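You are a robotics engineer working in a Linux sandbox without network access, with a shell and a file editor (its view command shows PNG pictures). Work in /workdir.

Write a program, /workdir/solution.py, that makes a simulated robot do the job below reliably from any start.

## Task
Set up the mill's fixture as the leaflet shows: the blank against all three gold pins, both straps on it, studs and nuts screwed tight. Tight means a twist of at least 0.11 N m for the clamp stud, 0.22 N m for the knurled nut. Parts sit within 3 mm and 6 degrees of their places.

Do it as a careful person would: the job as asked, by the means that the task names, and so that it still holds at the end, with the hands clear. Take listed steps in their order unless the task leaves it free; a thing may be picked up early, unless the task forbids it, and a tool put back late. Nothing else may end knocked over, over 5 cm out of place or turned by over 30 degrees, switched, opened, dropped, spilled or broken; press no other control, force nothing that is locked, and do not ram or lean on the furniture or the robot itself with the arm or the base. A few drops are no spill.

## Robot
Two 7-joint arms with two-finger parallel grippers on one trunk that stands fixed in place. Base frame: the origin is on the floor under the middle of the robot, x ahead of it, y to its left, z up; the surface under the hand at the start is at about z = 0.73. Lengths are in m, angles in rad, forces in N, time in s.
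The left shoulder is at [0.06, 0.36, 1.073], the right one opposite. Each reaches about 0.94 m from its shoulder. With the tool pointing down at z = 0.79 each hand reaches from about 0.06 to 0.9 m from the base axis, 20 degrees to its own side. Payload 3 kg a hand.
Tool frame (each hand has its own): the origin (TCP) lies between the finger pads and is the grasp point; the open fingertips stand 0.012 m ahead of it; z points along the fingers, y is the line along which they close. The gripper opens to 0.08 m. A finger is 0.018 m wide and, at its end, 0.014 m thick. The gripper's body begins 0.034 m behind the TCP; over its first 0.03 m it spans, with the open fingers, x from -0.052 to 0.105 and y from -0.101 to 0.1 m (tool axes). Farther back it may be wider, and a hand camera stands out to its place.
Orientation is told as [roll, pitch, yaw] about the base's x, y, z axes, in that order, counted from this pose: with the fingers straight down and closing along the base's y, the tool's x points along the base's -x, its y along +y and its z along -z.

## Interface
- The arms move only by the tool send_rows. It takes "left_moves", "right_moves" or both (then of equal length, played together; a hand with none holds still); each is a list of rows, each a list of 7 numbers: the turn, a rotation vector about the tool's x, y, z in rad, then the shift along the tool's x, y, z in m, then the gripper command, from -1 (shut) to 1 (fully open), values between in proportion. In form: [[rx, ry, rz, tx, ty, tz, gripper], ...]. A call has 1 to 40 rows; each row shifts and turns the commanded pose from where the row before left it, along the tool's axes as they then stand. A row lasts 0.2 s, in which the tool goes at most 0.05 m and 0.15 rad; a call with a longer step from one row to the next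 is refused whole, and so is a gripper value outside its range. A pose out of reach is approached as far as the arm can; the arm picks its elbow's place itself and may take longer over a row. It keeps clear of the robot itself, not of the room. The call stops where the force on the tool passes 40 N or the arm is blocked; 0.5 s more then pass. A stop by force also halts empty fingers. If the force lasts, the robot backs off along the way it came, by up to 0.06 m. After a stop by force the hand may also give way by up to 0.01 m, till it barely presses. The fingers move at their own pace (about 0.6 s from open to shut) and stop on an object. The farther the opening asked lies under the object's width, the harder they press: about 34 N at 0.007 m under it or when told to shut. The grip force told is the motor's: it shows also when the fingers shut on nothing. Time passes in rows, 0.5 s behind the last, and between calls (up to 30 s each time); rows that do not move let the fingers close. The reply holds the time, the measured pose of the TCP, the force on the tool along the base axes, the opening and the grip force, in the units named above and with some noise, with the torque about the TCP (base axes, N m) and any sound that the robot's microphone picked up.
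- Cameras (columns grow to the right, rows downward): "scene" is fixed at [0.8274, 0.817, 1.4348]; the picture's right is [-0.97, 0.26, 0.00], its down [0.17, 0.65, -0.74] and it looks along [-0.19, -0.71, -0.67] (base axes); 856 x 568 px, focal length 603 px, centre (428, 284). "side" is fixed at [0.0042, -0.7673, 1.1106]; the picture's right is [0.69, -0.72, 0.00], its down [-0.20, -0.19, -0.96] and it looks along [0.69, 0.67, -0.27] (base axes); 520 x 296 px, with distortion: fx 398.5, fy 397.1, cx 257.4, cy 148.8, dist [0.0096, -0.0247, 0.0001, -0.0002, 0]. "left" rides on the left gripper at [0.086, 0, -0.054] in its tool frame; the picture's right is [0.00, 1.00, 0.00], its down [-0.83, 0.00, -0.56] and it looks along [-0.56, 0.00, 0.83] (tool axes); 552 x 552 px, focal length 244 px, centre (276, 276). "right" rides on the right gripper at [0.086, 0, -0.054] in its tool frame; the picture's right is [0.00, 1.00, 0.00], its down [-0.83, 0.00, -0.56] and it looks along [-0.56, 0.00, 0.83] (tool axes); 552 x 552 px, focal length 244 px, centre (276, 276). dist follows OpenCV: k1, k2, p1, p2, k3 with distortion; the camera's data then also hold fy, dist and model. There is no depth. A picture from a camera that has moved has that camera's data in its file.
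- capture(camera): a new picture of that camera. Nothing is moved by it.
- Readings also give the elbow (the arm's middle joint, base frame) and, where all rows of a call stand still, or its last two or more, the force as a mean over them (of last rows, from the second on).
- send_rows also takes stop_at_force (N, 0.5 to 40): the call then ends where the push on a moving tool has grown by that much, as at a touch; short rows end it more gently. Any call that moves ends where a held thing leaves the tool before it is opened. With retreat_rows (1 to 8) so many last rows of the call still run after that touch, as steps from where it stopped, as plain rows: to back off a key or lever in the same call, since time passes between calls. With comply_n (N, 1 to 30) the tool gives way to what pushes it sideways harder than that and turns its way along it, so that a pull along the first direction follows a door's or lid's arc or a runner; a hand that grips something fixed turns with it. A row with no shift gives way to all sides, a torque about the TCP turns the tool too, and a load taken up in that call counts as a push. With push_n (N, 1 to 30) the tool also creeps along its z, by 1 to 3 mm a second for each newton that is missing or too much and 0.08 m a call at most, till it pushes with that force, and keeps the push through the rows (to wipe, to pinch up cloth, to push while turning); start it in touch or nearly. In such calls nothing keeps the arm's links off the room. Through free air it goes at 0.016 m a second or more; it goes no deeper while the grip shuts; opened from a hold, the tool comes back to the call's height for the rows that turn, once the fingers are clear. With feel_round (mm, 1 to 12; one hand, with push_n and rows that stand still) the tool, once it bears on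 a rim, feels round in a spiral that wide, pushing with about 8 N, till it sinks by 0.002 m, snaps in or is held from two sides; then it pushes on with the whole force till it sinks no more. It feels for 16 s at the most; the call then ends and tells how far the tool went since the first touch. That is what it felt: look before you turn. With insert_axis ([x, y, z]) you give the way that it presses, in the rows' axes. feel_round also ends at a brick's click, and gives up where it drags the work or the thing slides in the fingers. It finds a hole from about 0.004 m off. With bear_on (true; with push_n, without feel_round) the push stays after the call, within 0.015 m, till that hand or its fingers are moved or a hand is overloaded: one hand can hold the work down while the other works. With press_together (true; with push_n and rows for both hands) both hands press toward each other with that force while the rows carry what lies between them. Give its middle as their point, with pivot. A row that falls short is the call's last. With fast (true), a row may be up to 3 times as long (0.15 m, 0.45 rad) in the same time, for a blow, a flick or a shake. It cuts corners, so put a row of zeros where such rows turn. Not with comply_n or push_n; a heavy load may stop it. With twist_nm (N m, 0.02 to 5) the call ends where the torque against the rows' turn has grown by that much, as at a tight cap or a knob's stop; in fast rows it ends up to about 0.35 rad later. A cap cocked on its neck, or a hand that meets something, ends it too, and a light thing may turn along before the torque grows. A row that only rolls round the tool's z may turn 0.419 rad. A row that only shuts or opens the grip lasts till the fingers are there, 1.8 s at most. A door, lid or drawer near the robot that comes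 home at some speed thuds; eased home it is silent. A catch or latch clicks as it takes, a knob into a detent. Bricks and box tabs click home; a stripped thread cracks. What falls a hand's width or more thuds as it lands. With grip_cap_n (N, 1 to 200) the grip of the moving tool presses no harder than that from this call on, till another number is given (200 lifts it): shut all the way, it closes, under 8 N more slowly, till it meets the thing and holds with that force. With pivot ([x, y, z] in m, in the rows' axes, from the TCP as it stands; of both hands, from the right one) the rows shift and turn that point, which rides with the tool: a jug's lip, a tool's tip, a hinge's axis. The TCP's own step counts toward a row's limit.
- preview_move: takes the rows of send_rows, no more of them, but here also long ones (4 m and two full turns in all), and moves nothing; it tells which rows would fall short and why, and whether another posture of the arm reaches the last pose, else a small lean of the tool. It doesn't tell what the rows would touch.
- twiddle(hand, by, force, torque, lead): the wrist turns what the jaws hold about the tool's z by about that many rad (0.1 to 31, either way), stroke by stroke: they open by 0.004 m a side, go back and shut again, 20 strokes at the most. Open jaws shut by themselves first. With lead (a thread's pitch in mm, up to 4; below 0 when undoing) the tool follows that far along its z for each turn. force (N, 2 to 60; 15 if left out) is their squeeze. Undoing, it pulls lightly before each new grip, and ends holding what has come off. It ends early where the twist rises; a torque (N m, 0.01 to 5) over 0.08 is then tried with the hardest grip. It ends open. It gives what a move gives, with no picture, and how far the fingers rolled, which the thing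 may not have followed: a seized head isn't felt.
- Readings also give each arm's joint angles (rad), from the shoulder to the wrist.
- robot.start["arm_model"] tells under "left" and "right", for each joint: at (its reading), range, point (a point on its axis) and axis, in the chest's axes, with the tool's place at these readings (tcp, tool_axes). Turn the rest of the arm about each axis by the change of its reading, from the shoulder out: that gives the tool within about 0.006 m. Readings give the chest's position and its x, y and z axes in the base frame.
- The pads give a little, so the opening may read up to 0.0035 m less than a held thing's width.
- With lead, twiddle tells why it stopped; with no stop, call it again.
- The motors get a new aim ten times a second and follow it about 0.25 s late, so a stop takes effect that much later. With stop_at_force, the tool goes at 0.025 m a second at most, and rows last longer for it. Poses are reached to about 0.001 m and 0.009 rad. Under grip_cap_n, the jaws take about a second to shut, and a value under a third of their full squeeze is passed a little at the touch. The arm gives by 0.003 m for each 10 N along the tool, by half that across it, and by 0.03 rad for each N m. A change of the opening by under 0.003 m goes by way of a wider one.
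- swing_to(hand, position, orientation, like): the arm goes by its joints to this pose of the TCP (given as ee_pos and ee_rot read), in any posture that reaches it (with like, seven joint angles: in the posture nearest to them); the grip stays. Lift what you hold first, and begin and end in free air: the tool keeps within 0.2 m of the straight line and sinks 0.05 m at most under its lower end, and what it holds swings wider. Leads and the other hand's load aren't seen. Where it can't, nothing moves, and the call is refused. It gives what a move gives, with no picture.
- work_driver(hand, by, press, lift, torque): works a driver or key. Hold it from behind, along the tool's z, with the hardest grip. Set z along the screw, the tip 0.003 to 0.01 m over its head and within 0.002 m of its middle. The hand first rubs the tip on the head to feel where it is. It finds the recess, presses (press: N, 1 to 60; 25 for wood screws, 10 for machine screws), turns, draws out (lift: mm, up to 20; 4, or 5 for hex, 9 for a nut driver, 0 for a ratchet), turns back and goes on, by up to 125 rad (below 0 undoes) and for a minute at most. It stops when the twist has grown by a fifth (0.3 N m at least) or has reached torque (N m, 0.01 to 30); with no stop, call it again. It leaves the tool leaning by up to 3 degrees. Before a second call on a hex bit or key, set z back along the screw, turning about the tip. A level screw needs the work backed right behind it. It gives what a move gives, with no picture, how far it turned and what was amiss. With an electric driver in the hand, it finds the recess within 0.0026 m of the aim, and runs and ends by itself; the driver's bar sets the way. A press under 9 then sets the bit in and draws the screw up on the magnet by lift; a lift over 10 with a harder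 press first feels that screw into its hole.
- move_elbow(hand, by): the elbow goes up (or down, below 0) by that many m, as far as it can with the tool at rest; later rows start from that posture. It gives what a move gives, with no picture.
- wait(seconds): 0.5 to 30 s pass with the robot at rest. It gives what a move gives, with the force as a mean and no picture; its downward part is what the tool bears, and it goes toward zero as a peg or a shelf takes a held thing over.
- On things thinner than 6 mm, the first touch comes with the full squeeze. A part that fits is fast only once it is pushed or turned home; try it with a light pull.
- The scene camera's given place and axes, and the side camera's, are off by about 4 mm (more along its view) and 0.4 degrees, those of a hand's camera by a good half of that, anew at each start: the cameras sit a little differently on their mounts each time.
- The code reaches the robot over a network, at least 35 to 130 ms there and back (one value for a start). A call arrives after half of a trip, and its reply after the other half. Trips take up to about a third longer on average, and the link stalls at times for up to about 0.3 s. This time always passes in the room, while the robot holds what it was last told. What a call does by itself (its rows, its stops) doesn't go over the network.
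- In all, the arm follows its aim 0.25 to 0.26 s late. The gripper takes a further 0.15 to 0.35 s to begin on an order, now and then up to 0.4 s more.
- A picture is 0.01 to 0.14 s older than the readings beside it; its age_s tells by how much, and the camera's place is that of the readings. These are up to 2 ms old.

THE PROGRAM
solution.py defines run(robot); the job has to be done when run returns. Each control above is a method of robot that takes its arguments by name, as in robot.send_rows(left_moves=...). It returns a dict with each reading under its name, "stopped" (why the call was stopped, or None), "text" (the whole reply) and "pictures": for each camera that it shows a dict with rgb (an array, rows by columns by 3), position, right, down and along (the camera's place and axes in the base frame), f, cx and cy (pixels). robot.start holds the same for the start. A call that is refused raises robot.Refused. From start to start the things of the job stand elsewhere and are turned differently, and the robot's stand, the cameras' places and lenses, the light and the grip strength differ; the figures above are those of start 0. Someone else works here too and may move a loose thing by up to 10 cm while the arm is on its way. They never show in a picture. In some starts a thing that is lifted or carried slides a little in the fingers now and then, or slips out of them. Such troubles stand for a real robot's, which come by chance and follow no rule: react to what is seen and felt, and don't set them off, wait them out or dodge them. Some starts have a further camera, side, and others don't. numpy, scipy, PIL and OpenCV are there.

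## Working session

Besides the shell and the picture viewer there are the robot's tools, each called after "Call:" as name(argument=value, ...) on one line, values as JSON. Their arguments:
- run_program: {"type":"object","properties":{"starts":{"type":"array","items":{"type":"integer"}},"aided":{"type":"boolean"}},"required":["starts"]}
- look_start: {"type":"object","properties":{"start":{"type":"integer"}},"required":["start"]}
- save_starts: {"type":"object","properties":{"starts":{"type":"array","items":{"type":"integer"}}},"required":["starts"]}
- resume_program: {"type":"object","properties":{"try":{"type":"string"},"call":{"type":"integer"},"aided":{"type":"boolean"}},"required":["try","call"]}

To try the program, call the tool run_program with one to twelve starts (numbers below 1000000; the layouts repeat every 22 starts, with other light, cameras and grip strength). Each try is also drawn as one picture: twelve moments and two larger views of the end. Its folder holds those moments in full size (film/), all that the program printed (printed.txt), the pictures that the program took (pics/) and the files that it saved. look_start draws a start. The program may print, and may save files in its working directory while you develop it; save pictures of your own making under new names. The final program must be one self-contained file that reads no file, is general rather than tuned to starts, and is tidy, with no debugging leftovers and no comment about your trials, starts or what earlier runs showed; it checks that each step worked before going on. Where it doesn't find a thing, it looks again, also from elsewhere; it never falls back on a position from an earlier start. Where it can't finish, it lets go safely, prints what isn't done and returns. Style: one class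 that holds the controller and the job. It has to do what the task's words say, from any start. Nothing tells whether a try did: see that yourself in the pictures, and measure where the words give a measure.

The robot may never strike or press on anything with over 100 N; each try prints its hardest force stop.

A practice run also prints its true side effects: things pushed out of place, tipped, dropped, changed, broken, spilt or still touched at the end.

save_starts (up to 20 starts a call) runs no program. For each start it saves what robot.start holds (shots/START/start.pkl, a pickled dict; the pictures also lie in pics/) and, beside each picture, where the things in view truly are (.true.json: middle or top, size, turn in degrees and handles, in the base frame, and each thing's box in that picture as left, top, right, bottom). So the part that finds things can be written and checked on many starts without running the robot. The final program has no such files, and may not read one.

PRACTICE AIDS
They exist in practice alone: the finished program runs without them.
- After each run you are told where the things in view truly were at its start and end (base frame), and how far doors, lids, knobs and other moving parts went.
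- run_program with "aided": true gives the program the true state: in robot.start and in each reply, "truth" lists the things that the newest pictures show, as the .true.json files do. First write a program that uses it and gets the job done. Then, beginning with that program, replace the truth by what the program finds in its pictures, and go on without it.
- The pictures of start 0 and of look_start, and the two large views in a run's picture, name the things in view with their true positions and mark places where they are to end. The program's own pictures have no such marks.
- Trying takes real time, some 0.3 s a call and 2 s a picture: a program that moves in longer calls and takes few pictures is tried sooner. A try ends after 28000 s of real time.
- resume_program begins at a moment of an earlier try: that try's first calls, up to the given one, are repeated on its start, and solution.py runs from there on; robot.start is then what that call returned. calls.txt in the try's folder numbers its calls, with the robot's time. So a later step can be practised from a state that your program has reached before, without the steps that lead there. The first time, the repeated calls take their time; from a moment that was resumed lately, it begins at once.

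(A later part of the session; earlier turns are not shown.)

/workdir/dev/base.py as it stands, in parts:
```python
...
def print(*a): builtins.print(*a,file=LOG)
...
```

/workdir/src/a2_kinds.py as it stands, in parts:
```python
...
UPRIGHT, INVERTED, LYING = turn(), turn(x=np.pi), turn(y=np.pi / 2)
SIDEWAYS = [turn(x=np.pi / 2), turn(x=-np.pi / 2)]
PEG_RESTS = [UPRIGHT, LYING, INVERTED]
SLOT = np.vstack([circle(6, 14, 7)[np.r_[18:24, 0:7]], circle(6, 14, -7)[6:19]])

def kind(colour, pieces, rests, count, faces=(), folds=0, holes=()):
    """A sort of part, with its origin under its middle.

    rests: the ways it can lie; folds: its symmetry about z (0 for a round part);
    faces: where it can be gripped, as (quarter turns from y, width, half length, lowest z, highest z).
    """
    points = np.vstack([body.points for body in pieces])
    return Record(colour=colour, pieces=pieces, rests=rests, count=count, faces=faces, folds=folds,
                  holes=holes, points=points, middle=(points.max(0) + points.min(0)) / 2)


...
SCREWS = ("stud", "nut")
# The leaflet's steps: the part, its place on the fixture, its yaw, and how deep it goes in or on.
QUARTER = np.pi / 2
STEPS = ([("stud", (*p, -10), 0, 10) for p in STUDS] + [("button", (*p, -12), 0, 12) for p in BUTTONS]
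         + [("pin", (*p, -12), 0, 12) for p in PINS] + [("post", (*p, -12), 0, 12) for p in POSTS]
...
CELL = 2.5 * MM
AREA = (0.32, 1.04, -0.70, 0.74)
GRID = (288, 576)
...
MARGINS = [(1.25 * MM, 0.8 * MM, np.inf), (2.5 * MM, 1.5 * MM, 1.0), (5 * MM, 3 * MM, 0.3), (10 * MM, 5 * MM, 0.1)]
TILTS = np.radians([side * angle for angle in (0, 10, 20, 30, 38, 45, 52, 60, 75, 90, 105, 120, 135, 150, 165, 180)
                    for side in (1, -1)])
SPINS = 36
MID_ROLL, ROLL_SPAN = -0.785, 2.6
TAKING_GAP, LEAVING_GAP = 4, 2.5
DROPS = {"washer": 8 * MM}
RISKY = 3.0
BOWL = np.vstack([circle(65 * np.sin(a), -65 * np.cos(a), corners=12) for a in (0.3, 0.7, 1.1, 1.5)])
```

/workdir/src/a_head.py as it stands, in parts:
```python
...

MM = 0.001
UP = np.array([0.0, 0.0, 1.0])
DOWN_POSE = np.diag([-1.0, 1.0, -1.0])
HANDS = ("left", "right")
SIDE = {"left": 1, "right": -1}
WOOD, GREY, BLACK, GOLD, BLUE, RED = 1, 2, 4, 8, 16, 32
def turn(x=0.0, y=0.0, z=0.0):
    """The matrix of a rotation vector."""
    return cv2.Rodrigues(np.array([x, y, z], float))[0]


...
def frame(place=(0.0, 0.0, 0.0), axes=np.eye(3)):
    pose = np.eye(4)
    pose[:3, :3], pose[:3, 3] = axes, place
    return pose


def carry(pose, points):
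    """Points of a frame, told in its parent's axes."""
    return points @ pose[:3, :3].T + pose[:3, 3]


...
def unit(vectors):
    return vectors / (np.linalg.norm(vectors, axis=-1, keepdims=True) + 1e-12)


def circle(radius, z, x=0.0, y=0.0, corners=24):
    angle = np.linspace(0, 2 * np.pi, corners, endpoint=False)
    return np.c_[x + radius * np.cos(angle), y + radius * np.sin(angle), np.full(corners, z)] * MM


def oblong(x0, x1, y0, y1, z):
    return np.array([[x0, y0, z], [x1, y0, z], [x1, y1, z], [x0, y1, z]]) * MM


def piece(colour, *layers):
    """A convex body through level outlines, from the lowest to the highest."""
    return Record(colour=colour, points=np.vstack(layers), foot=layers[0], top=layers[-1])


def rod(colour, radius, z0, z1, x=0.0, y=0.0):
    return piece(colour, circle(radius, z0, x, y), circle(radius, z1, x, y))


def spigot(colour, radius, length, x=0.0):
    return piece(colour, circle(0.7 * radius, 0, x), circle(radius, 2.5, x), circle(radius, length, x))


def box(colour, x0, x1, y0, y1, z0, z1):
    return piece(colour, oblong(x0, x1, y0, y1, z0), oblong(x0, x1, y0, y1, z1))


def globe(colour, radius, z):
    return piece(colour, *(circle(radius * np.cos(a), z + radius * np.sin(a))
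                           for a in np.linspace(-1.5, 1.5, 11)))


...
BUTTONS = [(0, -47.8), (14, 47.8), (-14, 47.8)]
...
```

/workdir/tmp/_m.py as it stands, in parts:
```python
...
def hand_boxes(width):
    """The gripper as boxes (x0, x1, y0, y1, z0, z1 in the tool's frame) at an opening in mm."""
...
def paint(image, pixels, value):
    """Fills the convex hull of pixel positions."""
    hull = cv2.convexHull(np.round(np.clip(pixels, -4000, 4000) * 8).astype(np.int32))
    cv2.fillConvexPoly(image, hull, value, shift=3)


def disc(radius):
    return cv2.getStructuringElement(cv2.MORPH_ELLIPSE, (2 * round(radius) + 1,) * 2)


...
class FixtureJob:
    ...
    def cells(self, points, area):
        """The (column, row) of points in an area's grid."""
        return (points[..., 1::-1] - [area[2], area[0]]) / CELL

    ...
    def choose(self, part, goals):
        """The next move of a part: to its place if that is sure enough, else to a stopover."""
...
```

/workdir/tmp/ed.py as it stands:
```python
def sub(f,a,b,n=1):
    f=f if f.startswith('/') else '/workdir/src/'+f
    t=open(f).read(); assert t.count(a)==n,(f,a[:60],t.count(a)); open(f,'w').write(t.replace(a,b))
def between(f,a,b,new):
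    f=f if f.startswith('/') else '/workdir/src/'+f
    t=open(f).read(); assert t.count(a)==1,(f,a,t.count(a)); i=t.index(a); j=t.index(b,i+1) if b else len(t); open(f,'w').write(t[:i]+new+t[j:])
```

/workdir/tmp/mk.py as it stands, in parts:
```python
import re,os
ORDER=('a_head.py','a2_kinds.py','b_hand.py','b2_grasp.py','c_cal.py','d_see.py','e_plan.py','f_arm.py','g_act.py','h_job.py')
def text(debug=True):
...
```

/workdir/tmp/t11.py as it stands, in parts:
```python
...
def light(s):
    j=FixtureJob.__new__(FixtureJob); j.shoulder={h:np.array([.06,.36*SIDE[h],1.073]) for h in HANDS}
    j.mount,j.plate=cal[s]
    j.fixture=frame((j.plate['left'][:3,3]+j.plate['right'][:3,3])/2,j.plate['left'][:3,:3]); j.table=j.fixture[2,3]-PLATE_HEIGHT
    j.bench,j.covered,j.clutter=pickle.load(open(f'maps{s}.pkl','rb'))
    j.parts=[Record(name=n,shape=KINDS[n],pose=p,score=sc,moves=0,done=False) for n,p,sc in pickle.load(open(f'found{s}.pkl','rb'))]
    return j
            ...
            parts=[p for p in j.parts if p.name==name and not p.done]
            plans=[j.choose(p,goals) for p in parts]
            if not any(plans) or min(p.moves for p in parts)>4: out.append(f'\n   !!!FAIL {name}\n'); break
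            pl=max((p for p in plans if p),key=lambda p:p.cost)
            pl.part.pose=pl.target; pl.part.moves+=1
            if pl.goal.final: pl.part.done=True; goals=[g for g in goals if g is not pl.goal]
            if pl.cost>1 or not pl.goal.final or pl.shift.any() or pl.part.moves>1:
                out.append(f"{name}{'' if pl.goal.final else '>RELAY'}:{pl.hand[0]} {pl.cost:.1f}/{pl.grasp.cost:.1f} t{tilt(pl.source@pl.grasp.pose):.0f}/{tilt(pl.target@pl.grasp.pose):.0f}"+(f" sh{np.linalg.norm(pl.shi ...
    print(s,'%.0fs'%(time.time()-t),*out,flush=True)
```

View /workdir/tmp/a.png

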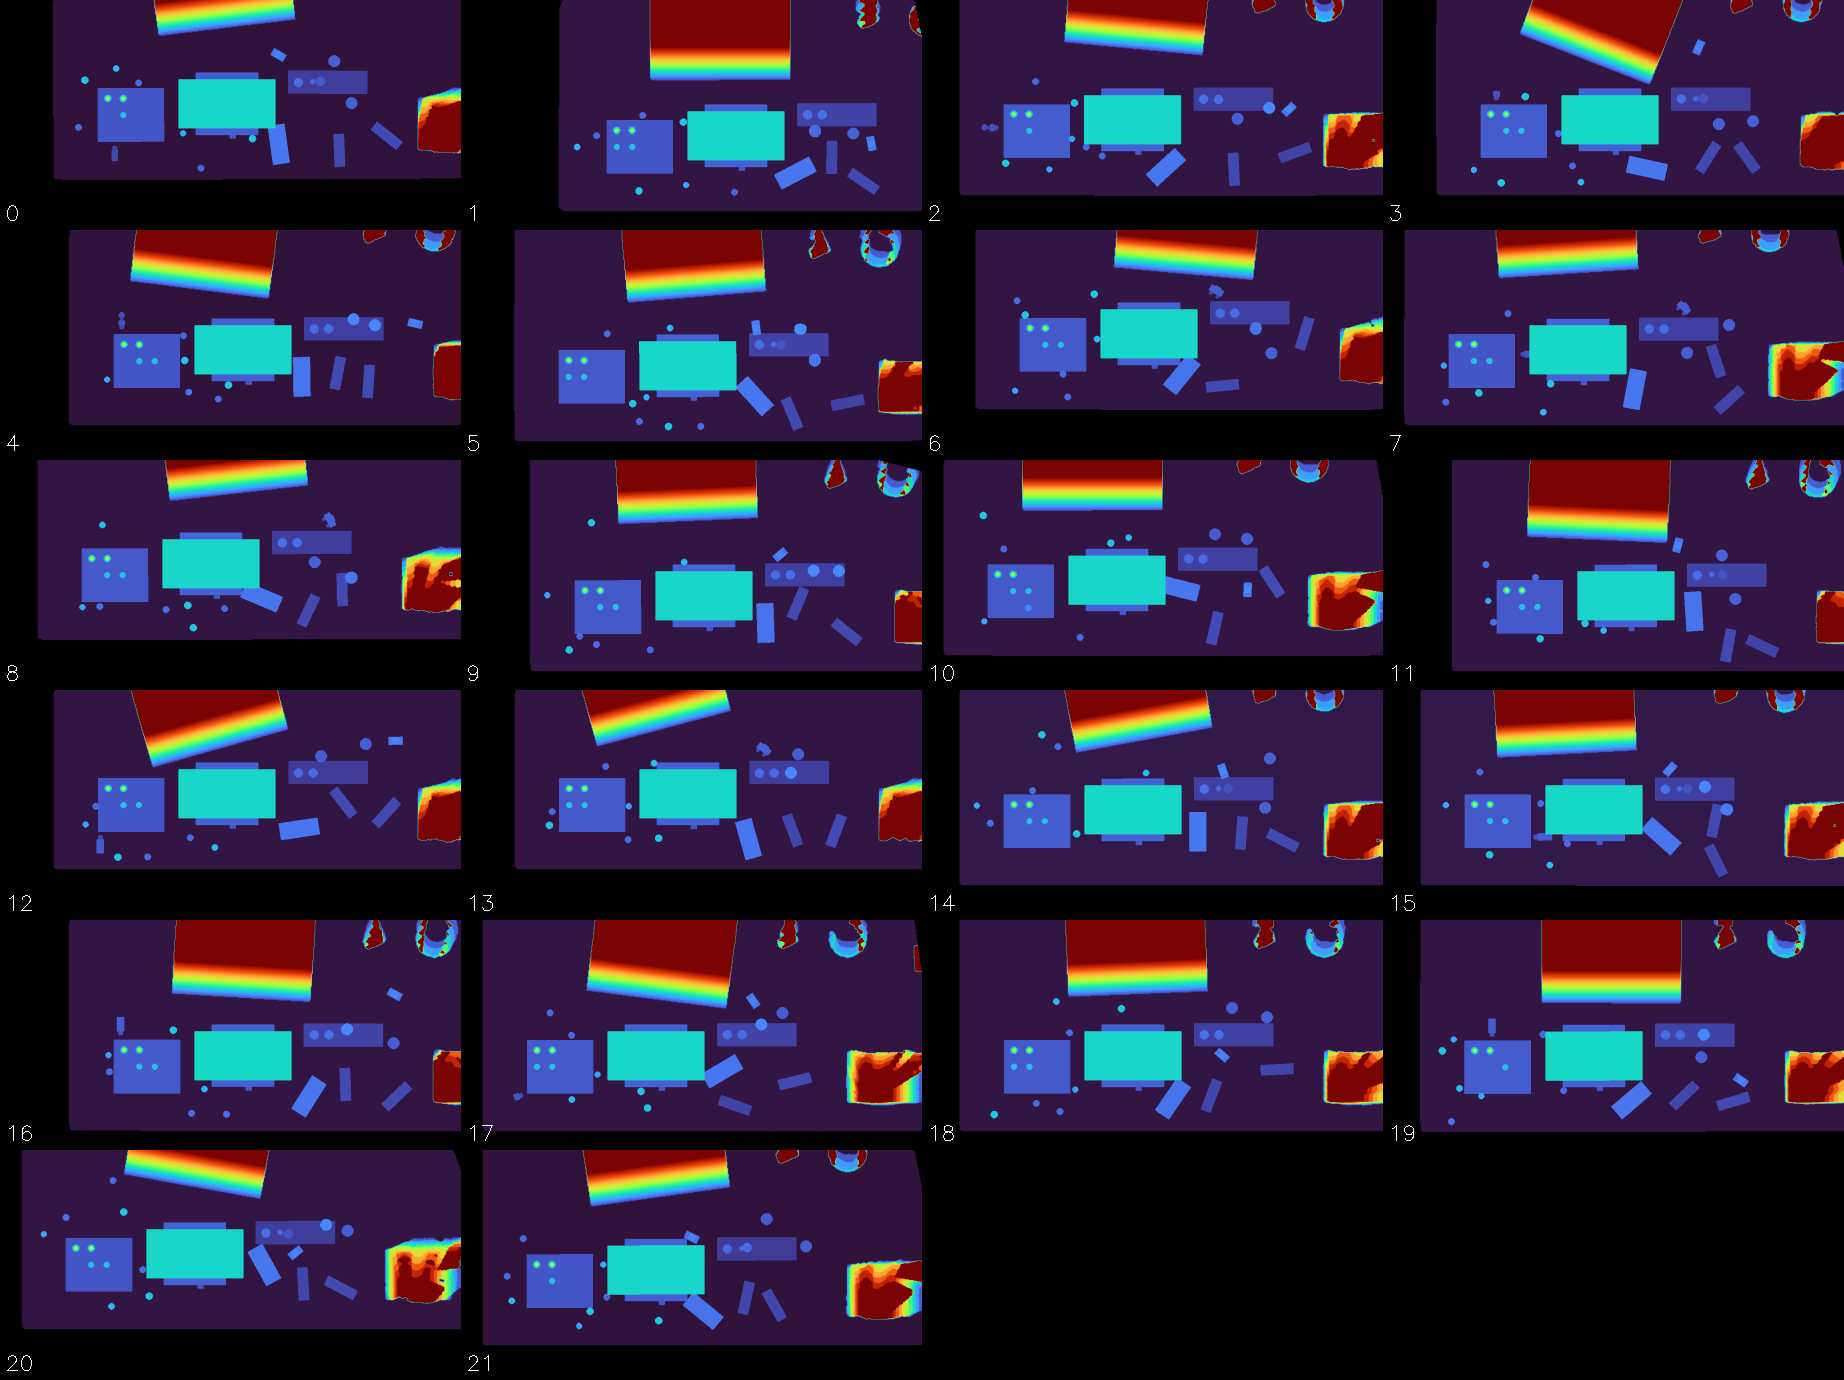

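```bash
cd /workdir/src; cat > b2_grasp.py <<'E'


@functools.cache
def hand_points(width):
    """Points on the gripper's skin at an opening in mm; all but the fingers are taken a little larger."""
    boxes = np.array(hand_boxes(width), float).reshape(-1, 3, 2)
    boxes[6:] += [-2, 2]
    points = []
    for index, bounds in enumerate(boxes):
        spacing = 7 if index < 6 else 11 if bounds[2, 1] > -60 else 20
        ticks = [np.linspace(low, high, int(np.ceil((high - low) / spacing)) + 1) for low, high in bounds]
        grid = np.stack(np.meshgrid(*ticks), -1).reshape(-1, 1, 3)
        buried = ((grid > boxes[..., 0]) & (grid < boxes[..., 1])).all(2).any(1)
        points.append(grid[~buried & (grid[:, 0, 2] > bounds[2, 0] - (index < 6)), 0])
    return np.vstack(points) * MM


@functools.cache
def grasps_of(name):
    """The ways to hold a sort of part: tool poses in its frame, each with its width and its risk."""
    shape, grasps = KINDS[name], {}
    low, high = shape.points.min(0) - MM, shape.points.max(0) + MM
    for face in shape.faces:
        span = face.z1 - face.z0
        patch = np.mgrid[-face.half:face.half + 0.1, 0:1, face.z0 + 0.5:face.z1].reshape(3, -1).T * MM
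        body = hand_points(face.width)[hand_points(face.width)[:, 2] < -31 * MM]
        heights = np.linspace(face.z0 + min(7, span / 2), face.z1 - min(4, span / 2), 2 + span // 14)
        for tilt, x, z, depth, flip in itertools.product(TILTS, face.stations, heights, (0, 4, 7, 10.5),
                                                         (0, np.pi) if shape.folds == 1 else (0,)):
            axes = turn(y=tilt) @ DOWN_POSE @ turn(z=flip)
            tcp = np.array([x, 0, z]) * MM - axes[:, 2] * depth * MM
            on_pad = (patch - tcp) @ axes / MM
            contact = ((np.abs(on_pad[:, 0]) < 8.5) & (np.abs(on_pad[:, 2] - 1.5) < 9.7)).sum()
            contact /= 17 if face.half else 1
            pose = face.pose @ frame(tcp, axes)
            points = carry(pose, body)
            if contact >= face.least and not ((points > low) & (points < high)).all(1).any():
                risk = (face.risk + 1.2 * min(abs(tilt), 1) + 1.5 * max(1 - contact / min(14, span), 0) ** 2
                        + abs(x) / (face.half or 15) + 0.01 * abs(on_pad[:, 2].mean()))
                grasps[face.width, tilt, flip, *np.round(tcp / (2 * MM))] = Record(
                    pose=pose, width=face.width, risk=risk, coaxial=tilt == 0 and x == 0)
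    return list(grasps.values())


def spun(pose, count):
    """A pose turned about its own z in so many equal steps."""
    return np.array([pose @ frame(axes=turn(z=2 * np.pi * step / count)) for step in range(count)])
E
cat > e_plan.py <<'E'

    def posture(self, hand, tools):
        """How the arm stands, elbow up, at each tool pose; the risk is infinite where it cannot."""
        x, z = tools[:, :3, 0], tools[:, :3, 2]
        flange = tools[:, :3, 3] - 0.207 * z - self.shoulder[hand]
        forearm = unit(flange) - 0.4 * UP
        for _ in range(4):
            outward = unit(forearm - z * (forearm * z).sum(1, keepdims=True))
            wrist = flange - 0.088 * outward
            span = np.linalg.norm(wrist, axis=1, keepdims=True)
            dip = 0.212 + np.arccos(np.minimum((span ** 2 + 0.0476) / (0.7856 * span), 1))
            across = unit(np.cross(UP, wrist))
            forearm = (wrist * np.cos(dip) + np.cross(across, wrist) * np.sin(dip)) / span
        span, bend = span[:, 0], (np.cross(forearm, z) * across).sum(1)
        roll = SIDE[hand] * np.arctan2((np.cross(outward, x) * z).sum(1), -(outward * x).sum(1))
        roll = (roll - MID_ROLL + np.pi) % (2 * np.pi) - np.pi
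        risk = 40 * np.maximum(span - 0.685, 0) + np.maximum(0.5 - bend, 0) + 0.2 * (roll / ROLL_SPAN) ** 6
        risk[(span > 0.702) | (span < 0.25) | (bend < 0.2) | (np.abs(roll) > ROLL_SPAN)
             | (SIDE[hand] * tools[:, 1, 3] < -0.27)] = np.inf
        return Record(risk=risk, wrist=wrist + self.shoulder[hand], forearm=forearm, roll=roll + MID_ROLL)

    def height_maps(self, without=None):
        """The height of everything but one part on a fine grid, a layer for each of the MARGINS."""
        heights = cv2.resize(np.maximum(self.clutter, np.float32(self.table)), None, fx=2, fy=2)
        bodies = [carry(pose, body.points) for pose, body in self.bodies(without)]
        for points in sorted(bodies, key=lambda points: points[:, 2].max()):
            paint(heights, 2 * self.cells(points, AREA), points[:, 2].max())
        return cv2.merge([cv2.dilate(heights, disc(2 * beside / CELL)) + above for beside, above, _ in MARGINS])

    def intrusion(self, maps, poses, points):
        """How deep points that ride on each pose reach into each layer of the height maps."""
        to_grid = np.array([[0, 2, 0, -2 * AREA[2]], [2, 0, 0, -2 * AREA[0]], [0, 0, CELL, 0]]) / CELL
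        rows, points = (to_grid @ poses).astype(np.float32), np.c_[points, np.ones(len(points))].astype(np.float32)
        depths = np.empty((len(poses), len(MARGINS)))
        for first in range(0, len(poses), 200):
            column, row, z = rows[first:first + 200].transpose(1, 0, 2) @ points.T
            layers = cv2.split(cv2.remap(maps, column, row, cv2.INTER_NEAREST, borderMode=cv2.BORDER_REPLICATE))
            depths[first:first + 200] = np.transpose([(layer - z).max(1) for layer in layers])
        return depths

    def arm_intrusion(self, maps, hand, tools):
        """The same for the undersides of the wrist and the forearm."""
        stance, joints = self.posture(hand, tools), np.tile(np.eye(4), (3, len(tools), 1, 1))
        joints[..., :3, 3] = stance.wrist - np.reshape([0, 0.09, 0.18], (3, 1, 1)) * stance.forearm
        return self.intrusion(maps, joints.reshape(-1, 4, 4), BOWL).reshape(3, len(tools), -1).max(0)

    def rate(self, station, grasps, maps):
        """For each hand and grasp: the least risk of holding a part at a station, and in which of its poses."""
        tools = station.poses @ np.array([grasp.pose for grasp in grasps])[:, None]
        tools[..., 2, 3] += station.drop
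        usable = np.array([grasp.coaxial or not station.screwed for grasp in grasps])[:, None]
        usable = usable & (tools[..., 2, 2] < -0.45) & (np.abs(tools[..., 2, 1]) < 0.45)
        risks, tools = np.full((2, *usable.shape), np.inf), tools[usable]
        widths = np.array([grasp.width + 2 * station.gap for grasp in grasps])[np.nonzero(usable)[0]]
        reach = np.array([self.posture(hand, tools).risk for hand in HANDS])
        depths = np.full((2, len(tools), len(MARGINS)), np.inf)
        for width in set(widths):
            able = (widths == width) & (reach.min(0) < np.inf)
            depths[:, able] = np.max([self.intrusion(maps, frame(station.shift * part) @ tools[able], hand_points(width))
                                      for part in ((0, 0.5, 1) if station.shift.any() else (0,))], axis=0)
        for index, hand in enumerate(HANDS):
            able = (reach[index] < np.inf) & (depths[index, :, 0] <= 0)
            if able.any():
                depths[index, able] = np.maximum(depths[index, able], self.arm_intrusion(maps, hand, tools[able]))
        risks[:, usable] = (reach + 0.5 * (1 + tools[:, 2, 2]) + 3 * np.abs(tools[:, 2, 1]) + station.risk
                            + np.where(depths > 0, [margin[2] for margin in MARGINS], 0).sum(2))
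        return risks.min(2), risks.argmin(2)

    def way_out(self, part, maps):
        """The shortest level shift that frees a part from what overhangs it."""
        points = carry(part.pose, part.shape.points)
        rim = self.rim(points)
        if self.intrusion(maps, frame(UP * (points[:, 2].max() + 4 * MM))[None], rim)[0, 0] < 0:
            return np.zeros(3)
        shifts = np.vstack([circle(length, 0) for length in range(3, 100, 3)])
        poses = np.array([frame(shift + UP * (points[:, 2].min() + 5 * MM)) for shift in shifts])
        free = self.intrusion(maps, poses, rim)[:, 1] < 0
        return shifts[free.argmax()] * free.any()

    @staticmethod
    def rim(points):
        """Points along the edge of the shadow that a thing casts straight down on z = 0."""
        corners = points[cv2.convexHull(points[:, :2].astype(np.float32), returnPoints=False)[:, 0]]
        return np.linspace(corners, np.roll(corners, 1, axis=0), 16).reshape(-1, 3) * [1, 1, 0]

    def free_spots(self, part):
        """Places on the table, within reach of both hands if possible, each with its risk."""
        bare = np.zeros(GRID, np.uint8)
        for pose, body in self.bodies(part):
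            paint(bare, self.cells(carry(pose, body.points), AREA), 1)
        bare = self.bench & (1 - bare) & (self.clutter == 0)
        room = np.minimum(cv2.distanceTransform(bare, cv2.DIST_L2, 5) * CELL, 0.08)
        places = np.dstack([*np.indices(GRID) * CELL, np.zeros(GRID)]) + [AREA[0], AREA[2], self.table]
        reach = np.max([np.linalg.norm((places - shoulder)[..., :2], axis=2) for shoulder in self.shoulder.values()], 0)
        risk = np.where(room > 0.025, 8 * (0.08 - room) + 3 * np.maximum(reach - 0.72, 0), np.inf)
        spots = []
        while len(spots) < 6 and risk.min() < np.inf:
            cell = np.unravel_index(risk.argmin(), GRID)
            spots.append((places[cell], risk[cell]))
            risk[np.linalg.norm(places - places[cell], axis=2) < 0.08] = np.inf
        return spots

    def stopovers(self, part, rests, maps):
        """Stations at which a part can be set down to be gripped anew."""
        shape, stations = part.shape, []
        if part.name == "stud" and rests[0] is UPRIGHT:
            return [station(spun(self.fixture @ frame(np.array([*hole, -10]) * MM), SPINS), depth=10 * MM)
                    for hole in BUTTONS]
        for (place, risk), rest in itertools.product(self.free_spots(part), rests):
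            points = (shape.points - shape.middle) @ rest.T
            resting = frame(-(rest @ shape.middle) - UP * points[:, 2].min(), rest)
            round_and_upright = rest is UPRIGHT and not shape.folds
            turns = spun(frame(place), 1 if round_and_upright else 12)
            clear = self.intrusion(maps, turns, self.rim(points) + 0.01 * UP)[:, 3] < 0
            stations += [station(spun(pose @ resting, SPINS if round_and_upright else shape.folds or 2), risk=risk)
                         for pose in turns[clear]]
        return stations

    def goal(self, name, place, yaw, depth):
        pose = self.fixture @ frame(np.multiply(place, MM), turn(z=yaw))
        return station(spun(pose, KINDS[name].folds or SPINS), final=True, depth=depth * MM, gap=LEAVING_GAP,
                       screwed=name in SCREWS, drop=DROPS.get(name, 0))

    def plan(self, part, goals):
        """The first move of the surest way that takes a part to one of the goals, or None."""
        maps, move = self.height_maps(part), None
        source = station(spun(part.pose, part.shape.folds or SPINS), shift=self.way_out(part, maps))
        for limit, rests, good in ((0.45, [], 0.9), (np.inf, [], 2.2), (np.inf, [UPRIGHT], 5.5),
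                                   (np.inf, [LYING, SIDEWAYS[0]][:1 + (part.name == "block")], np.inf)):
            grasps = [grasp for grasp in grasps_of(part.name) if grasp.risk < limit]
            if rests:
                added = self.stopovers(part, rests, maps)
            else:
                stations, ratings, added = [], [], [source, *goals]
            stations, ratings = stations + added, ratings + [self.rate(new, grasps, maps) for new in added]
            tables = np.array([risks for risks, _ in ratings])
            onward = np.array([0 if each.final else np.inf for each in stations])
            for _ in range(4):
                leaving = tables + onward[:, None, None]
                leaving[0] = np.inf
                totals = tables + leaving.min(0) + [grasp.risk for grasp in grasps]
                onward = np.minimum(onward, totals.min((1, 2)) + DETOUR)
            if totals[0].min() < np.inf:
                hand, grasp = np.unravel_index(totals[0].argmin(), totals[0].shape)
                goal = leaving[:, hand, grasp].argmin()
                move = Record(part=part, hand=HANDS[hand], grasp=grasps[grasp], risk=totals[0].min(), shift=source.shift,
                              source=source.poses[ratings[0][1][hand, grasp]], goal=stations[goal],
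                              target=stations[goal].poses[ratings[goal][1][hand, grasp]])
                if move.risk < good:
                    break
        return move
E
cat >> b2_grasp.py <<'E'


def station(poses, **traits):
    """A place where a hand takes or leaves a part, with all the poses that are alike there."""
    usual = dict(final=False, screwed=False, risk=0, depth=0, drop=0, gap=TAKING_GAP, shift=np.zeros(3))
    return Record(poses=poses, **usual | traits)
E
python - <<'E'
import sys; sys.path.insert(0,'/workdir/tmp')
from ed import *
between('a2_kinds.py','def kind(','PEGS = ','''def face(width, z0, z1, half=0, stations=(0, -5, 5), pose=np.eye(4), least=6, risk=0.0):
    """Where the fingers can close along y on a part: the patch they meet, and the least of it that holds."""
    return Record(width=width, z0=z0, z1=z1, half=half, stations=stations, pose=pose, least=least, risk=risk)


def kind(colour, pieces, rests, count, faces=(), folds=0, holes=()):
    """A sort of part, with its origin under its middle.

    rests: the ways it can lie; folds: its symmetry about z (0 for a round part).
    """
    points = np.vstack([body.points for body in pieces])
    return Record(colour=colour, pieces=pieces, rests=rests, count=count, faces=faces, folds=folds,
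                  holes=holes, points=points, middle=(points.max(0) + points.min(0)) / 2)


KINDS = {
    "wide tray": kind(GREY, [box(GREY, -82, 82, -102, 102, 0, 20)], [UPRIGHT], 1, folds=2),
    "narrow tray": kind(GREY, [box(GREY, -34.5, 34.5, -122.5, 122.5, 0, 12),
                               *(rod(0, radius, z, z + 7, 1.5, y) for y in (93.5, 47.5)
                                 for radius, z in ((8, 12), (4, 19)))], [UPRIGHT], 1, folds=2),
    "blank": kind(GREY, [box(GREY, -60, 60, -25, 25, 0, 28)], [UPRIGHT, SIDEWAYS[0]], 1,
                  [face(50, 0, 28, 60, (0, -9, 9, -22, 22, -38, 38), least=8)], folds=2),
    "strap": kind(BLACK, [piece(BLACK, oblong(-50, 50, -15, 15, 0), oblong(-50, 50, -15, 15, 6.5),
                                oblong(-28, 50, -15, 15, 14))], [UPRIGHT, INVERTED, *SIDEWAYS], 2,
                  [face(30, 0, 14, 48, (0, -16, 16, -32, 32))], folds=1, holes=[SLOT]),
    "block": kind(RED, [spigot(0, 4, 10, -12), spigot(0, 4, 10, 12), box(RED, -21, 21, -11, 11, 10, 28),
                        box(GREY, -9, 9, -9, 9, 28, 32)], [UPRIGHT, SIDEWAYS[0], LYING, INVERTED], 1,
                  [face(22, 10, 28, 21, (0, -12, 12)), face(42, 10, 28, 11, pose=frame(axes=turn(z=QUARTER)))],
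                  folds=2),
    "nut": kind(GOLD, [rod(GOLD, 10, 0, 7), rod(GOLD, 17, 7, 21)], [*PEG_RESTS, turn(y=0.6), turn(y=1.15)], 2,
                [face(34, 7, 21, stations=[0])], holes=[circle(5.8, 21)]),
    "post": kind(BLUE, [spigot(BLUE, 6, 12), rod(BLUE, 10, 12, 54)], PEG_RESTS, 2, [face(20, 12, 54)]),
    "pin": kind(GOLD, [spigot(GOLD, 6, 12), rod(GOLD, 8, 12, 44)], PEG_RESTS, 3, [face(16, 12, 43)]),
    "button": kind(BLACK, [spigot(BLACK, 6, 12), rod(BLACK, 9, 12, 26)], PEG_RESTS, 3, [face(18, 12, 26)]),
    "stud": kind(GREY, [spigot(0, 5, 10), rod(GREY, 10, 10, 45),
                        piece(GREY, circle(5, 45), circle(5, 82.5), circle(3.5, 84))], [UPRIGHT, LYING], 2,
                 [face(10, 55, 82, stations=[0]), face(20, 10, 45, stations=[0], risk=0.3)]),
    "ball": kind(GREY, [spigot(0, 6, 12), rod(GREY, 9, 12, 24), rod(0, 3.5, 24, 35), globe(GREY, 8, 42)],
                 [UPRIGHT, LYING], 1, [face(18, 12, 24), face(16, 38, 46, stations=[0], least=8, risk=1.0)]),
    "washer": kind(GREY, [rod(GREY, 13, 0, 5)], [UPRIGHT], 2, [face(26, 0, 5, stations=[0], least=3)],
                   holes=[circle(6, 5)]),
}
''')
sub('a2_kinds.py','QUARTER = np.pi / 2\n','')
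sub('a_head.py','MM = 0.001\n','MM = 0.001\nQUARTER = np.pi / 2\n')
sub('a2_kinds.py','(0, 10, 20, 30, 38, 45, 52, 60, 75, 90, 105, 120, 135, 150, 165, 180)','(0, 10, 20, 30, 38, 45, 52, 60, 90, 128, 142, 180)')
sub('a2_kinds.py','RISKY = 3.0','DETOUR = 1.2')
sub('/workdir/tmp/t11.py','j.choose(p,goals)','j.plan(p,goals)')
sub('/workdir/tmp/t11.py','key=lambda p:p.cost','key=lambda p:p.risk')
sub('/workdir/tmp/t11.py','if pl.cost>1','if pl.risk>1')
sub('/workdir/tmp/t11.py','{pl.cost:.1f}/{pl.grasp.cost:.1f}','{pl.risk:.1f}/{pl.grasp.risk:.1f} w{pl.grasp.width}')
E
cd ../tmp; export OMP_NUM_THREADS=1 OPENBLAS_NUM_THREADS=1; timeout 250 python t11.py 9 0 11
```

```text
9 4s button:l 1.4/1.2 w18 t20/20; ball:l 1.0/1.0 w16 t0/0;
0 10s pin>RELAY:l 7.1/1.3 w16 t0/0; pin>RELAY:r 3.7/1.4 w16 t30/60; pin:l 0.3/0.3 w16 t10/10; 
   !!!FAIL block
 blank:l 0.1/0.1 w50 t0/0 sh12; strap:r 1.5/1.1 w30 t30/30; 
   !!!FAIL washer
 nut>RELAY:r 1.6/0.3 w34 t10/10; nut:l 0.0/0.0 w34 t0/0;
11 3s button:l 1.1/0.7 w18 t0/0; button:l 1.2/0.5 w18 t0/0; post:r 0.9/0.3 w20 t0/0 sh3; block:r 1.2/0.9 w22 t10/10; blank:l 1.8/1.3 w50 t10/10; strap:r 1.6/1.1 w30 t10/10; washer:r 1.7/0.3 w26 t0/0;
```

```bash
cd /workdir/tmp; cat > t12.py <<'E'
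from t11 import *
np.set_printoptions(precision=3)
j=light(0)
for name,idx in (('block',0),('washer',0),('washer',1)):
    p=[p for p in j.parts if p.name==name][idx]; print(p.pose[:3], j.table)
    maps=j.height_maps(p); G=grasps_of(name); st=station(spun(p.pose,p.shape.folds or SPINS),shift=j.way_out(p,maps))
    r,_=j.rate(st,G,maps); print(name,st.shift,np.isfinite(r).sum(1),len(G))
    tools=(st.poses@np.array([g.pose for g in G])[:,None]).reshape(-1,4,4); ok=(tools[:,2,2]<-.45)&(np.abs(tools[:,2,1])<.45); tools=tools[ok]
    po=j.posture('right',tools); a=po.risk<np.inf; print(len(tools),a.sum())
    d=j.intrusion(maps,tools[a],hand_points(G[0].width+8))[:,0]; e=j.arm_intrusion(maps,'right',tools[a])[:,0]; print(np.sort(d)[:5],np.sort(e)[:5],((d<0)&(e<0)).sum())
    print(j.free_spots(p))
E
python t12.py
```

```text
[[ 0.515 -0.857 -0.     0.867]
 [ 0.857  0.515 -0.    -0.131]
 [ 0.    -0.     1.     0.73 ]] 0.7297774658033238
block [0. 0. 0.] [0 0] 1324
1720 182
[0.012 0.013 0.013 0.014 0.014] [-0.134 -0.134 -0.132 -0.131 -0.131] 0
[(array([0.545, 0.04 , 0.73 ]), np.float64(0.10849606990814209)), (array([0.542, 0.183, 0.73 ]), np.float64(0.11869550287905117)), (array([ 0.537, -0.04 ,  0.73 ]), np.float64(0.1681860387325287)), (array([ 0.55 , -0.235,  0.73 ]), np.float64(0.21663315769957814)), (array([ 0.63 , -0.227,  0.73 ]), np.float64(0.33177091204897247)), (array([0.583, 0.113, 0.73 ]), np.float64(0.3400000035762787))]
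[[ 0.981 -0.038  0.191  0.785]
 [ 0.046  0.998 -0.036 -0.262]
 [-0.19   0.044  0.981  0.742]] 0.7297774658033238
washer [0. 0. 0.] [0 0] 92
2040 765
[0.004 0.004 0.004 0.004 0.004] [-0.179 -0.179 -0.178 -0.178 -0.177] 0
[(array([0.545, 0.04 , 0.73 ]), np.float64(0.10849606990814209)), (array([0.542, 0.183, 0.73 ]), np.float64(0.11869550287905117)), (array([ 0.537, -0.04 ,  0.73 ]), np.float64(0.1681860387325287)), (array([ 0.55 , -0.235,  0.73 ]), np.float64(0.21663315769957814)), (array([ 0.63 , -0.227,  0.73 ]), np.float64(0.33177091204897247)), (array([0.583, 0.113, 0.73 ]), np.float64(0.3400000035762787))]
[[ 0.99  -0.141  0.     0.781]
 [ 0.141  0.99  -0.    -0.194]
 [-0.     0.     1.     0.75 ]] 0.7297774658033238
washer [0. 0. 0.] [ 0 20] 92
2160 826
[-0.008 -0.008 -0.008 -0.008 -0.008] [-0.188 -0.187 -0.186 -0.186 -0.186] 258
[(array([0.545, 0.04 , 0.73 ]), np.float64(0.10849606990814209)), (array([0.542, 0.183, 0.73 ]), np.float64(0.11869550287905117)), (array([ 0.537, -0.04 ,  0.73 ]), np.float64(0.1681860387325287)), (array([ 0.55 , -0.235,  0.73 ]), np.float64(0.21663315769957814)), (array([ 0.63 , -0.227,  0.73 ]), np.float64(0.33177091204897247)), (array([0.583, 0.113, 0.73 ]), np.float64(0.3400000035762787))]
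```

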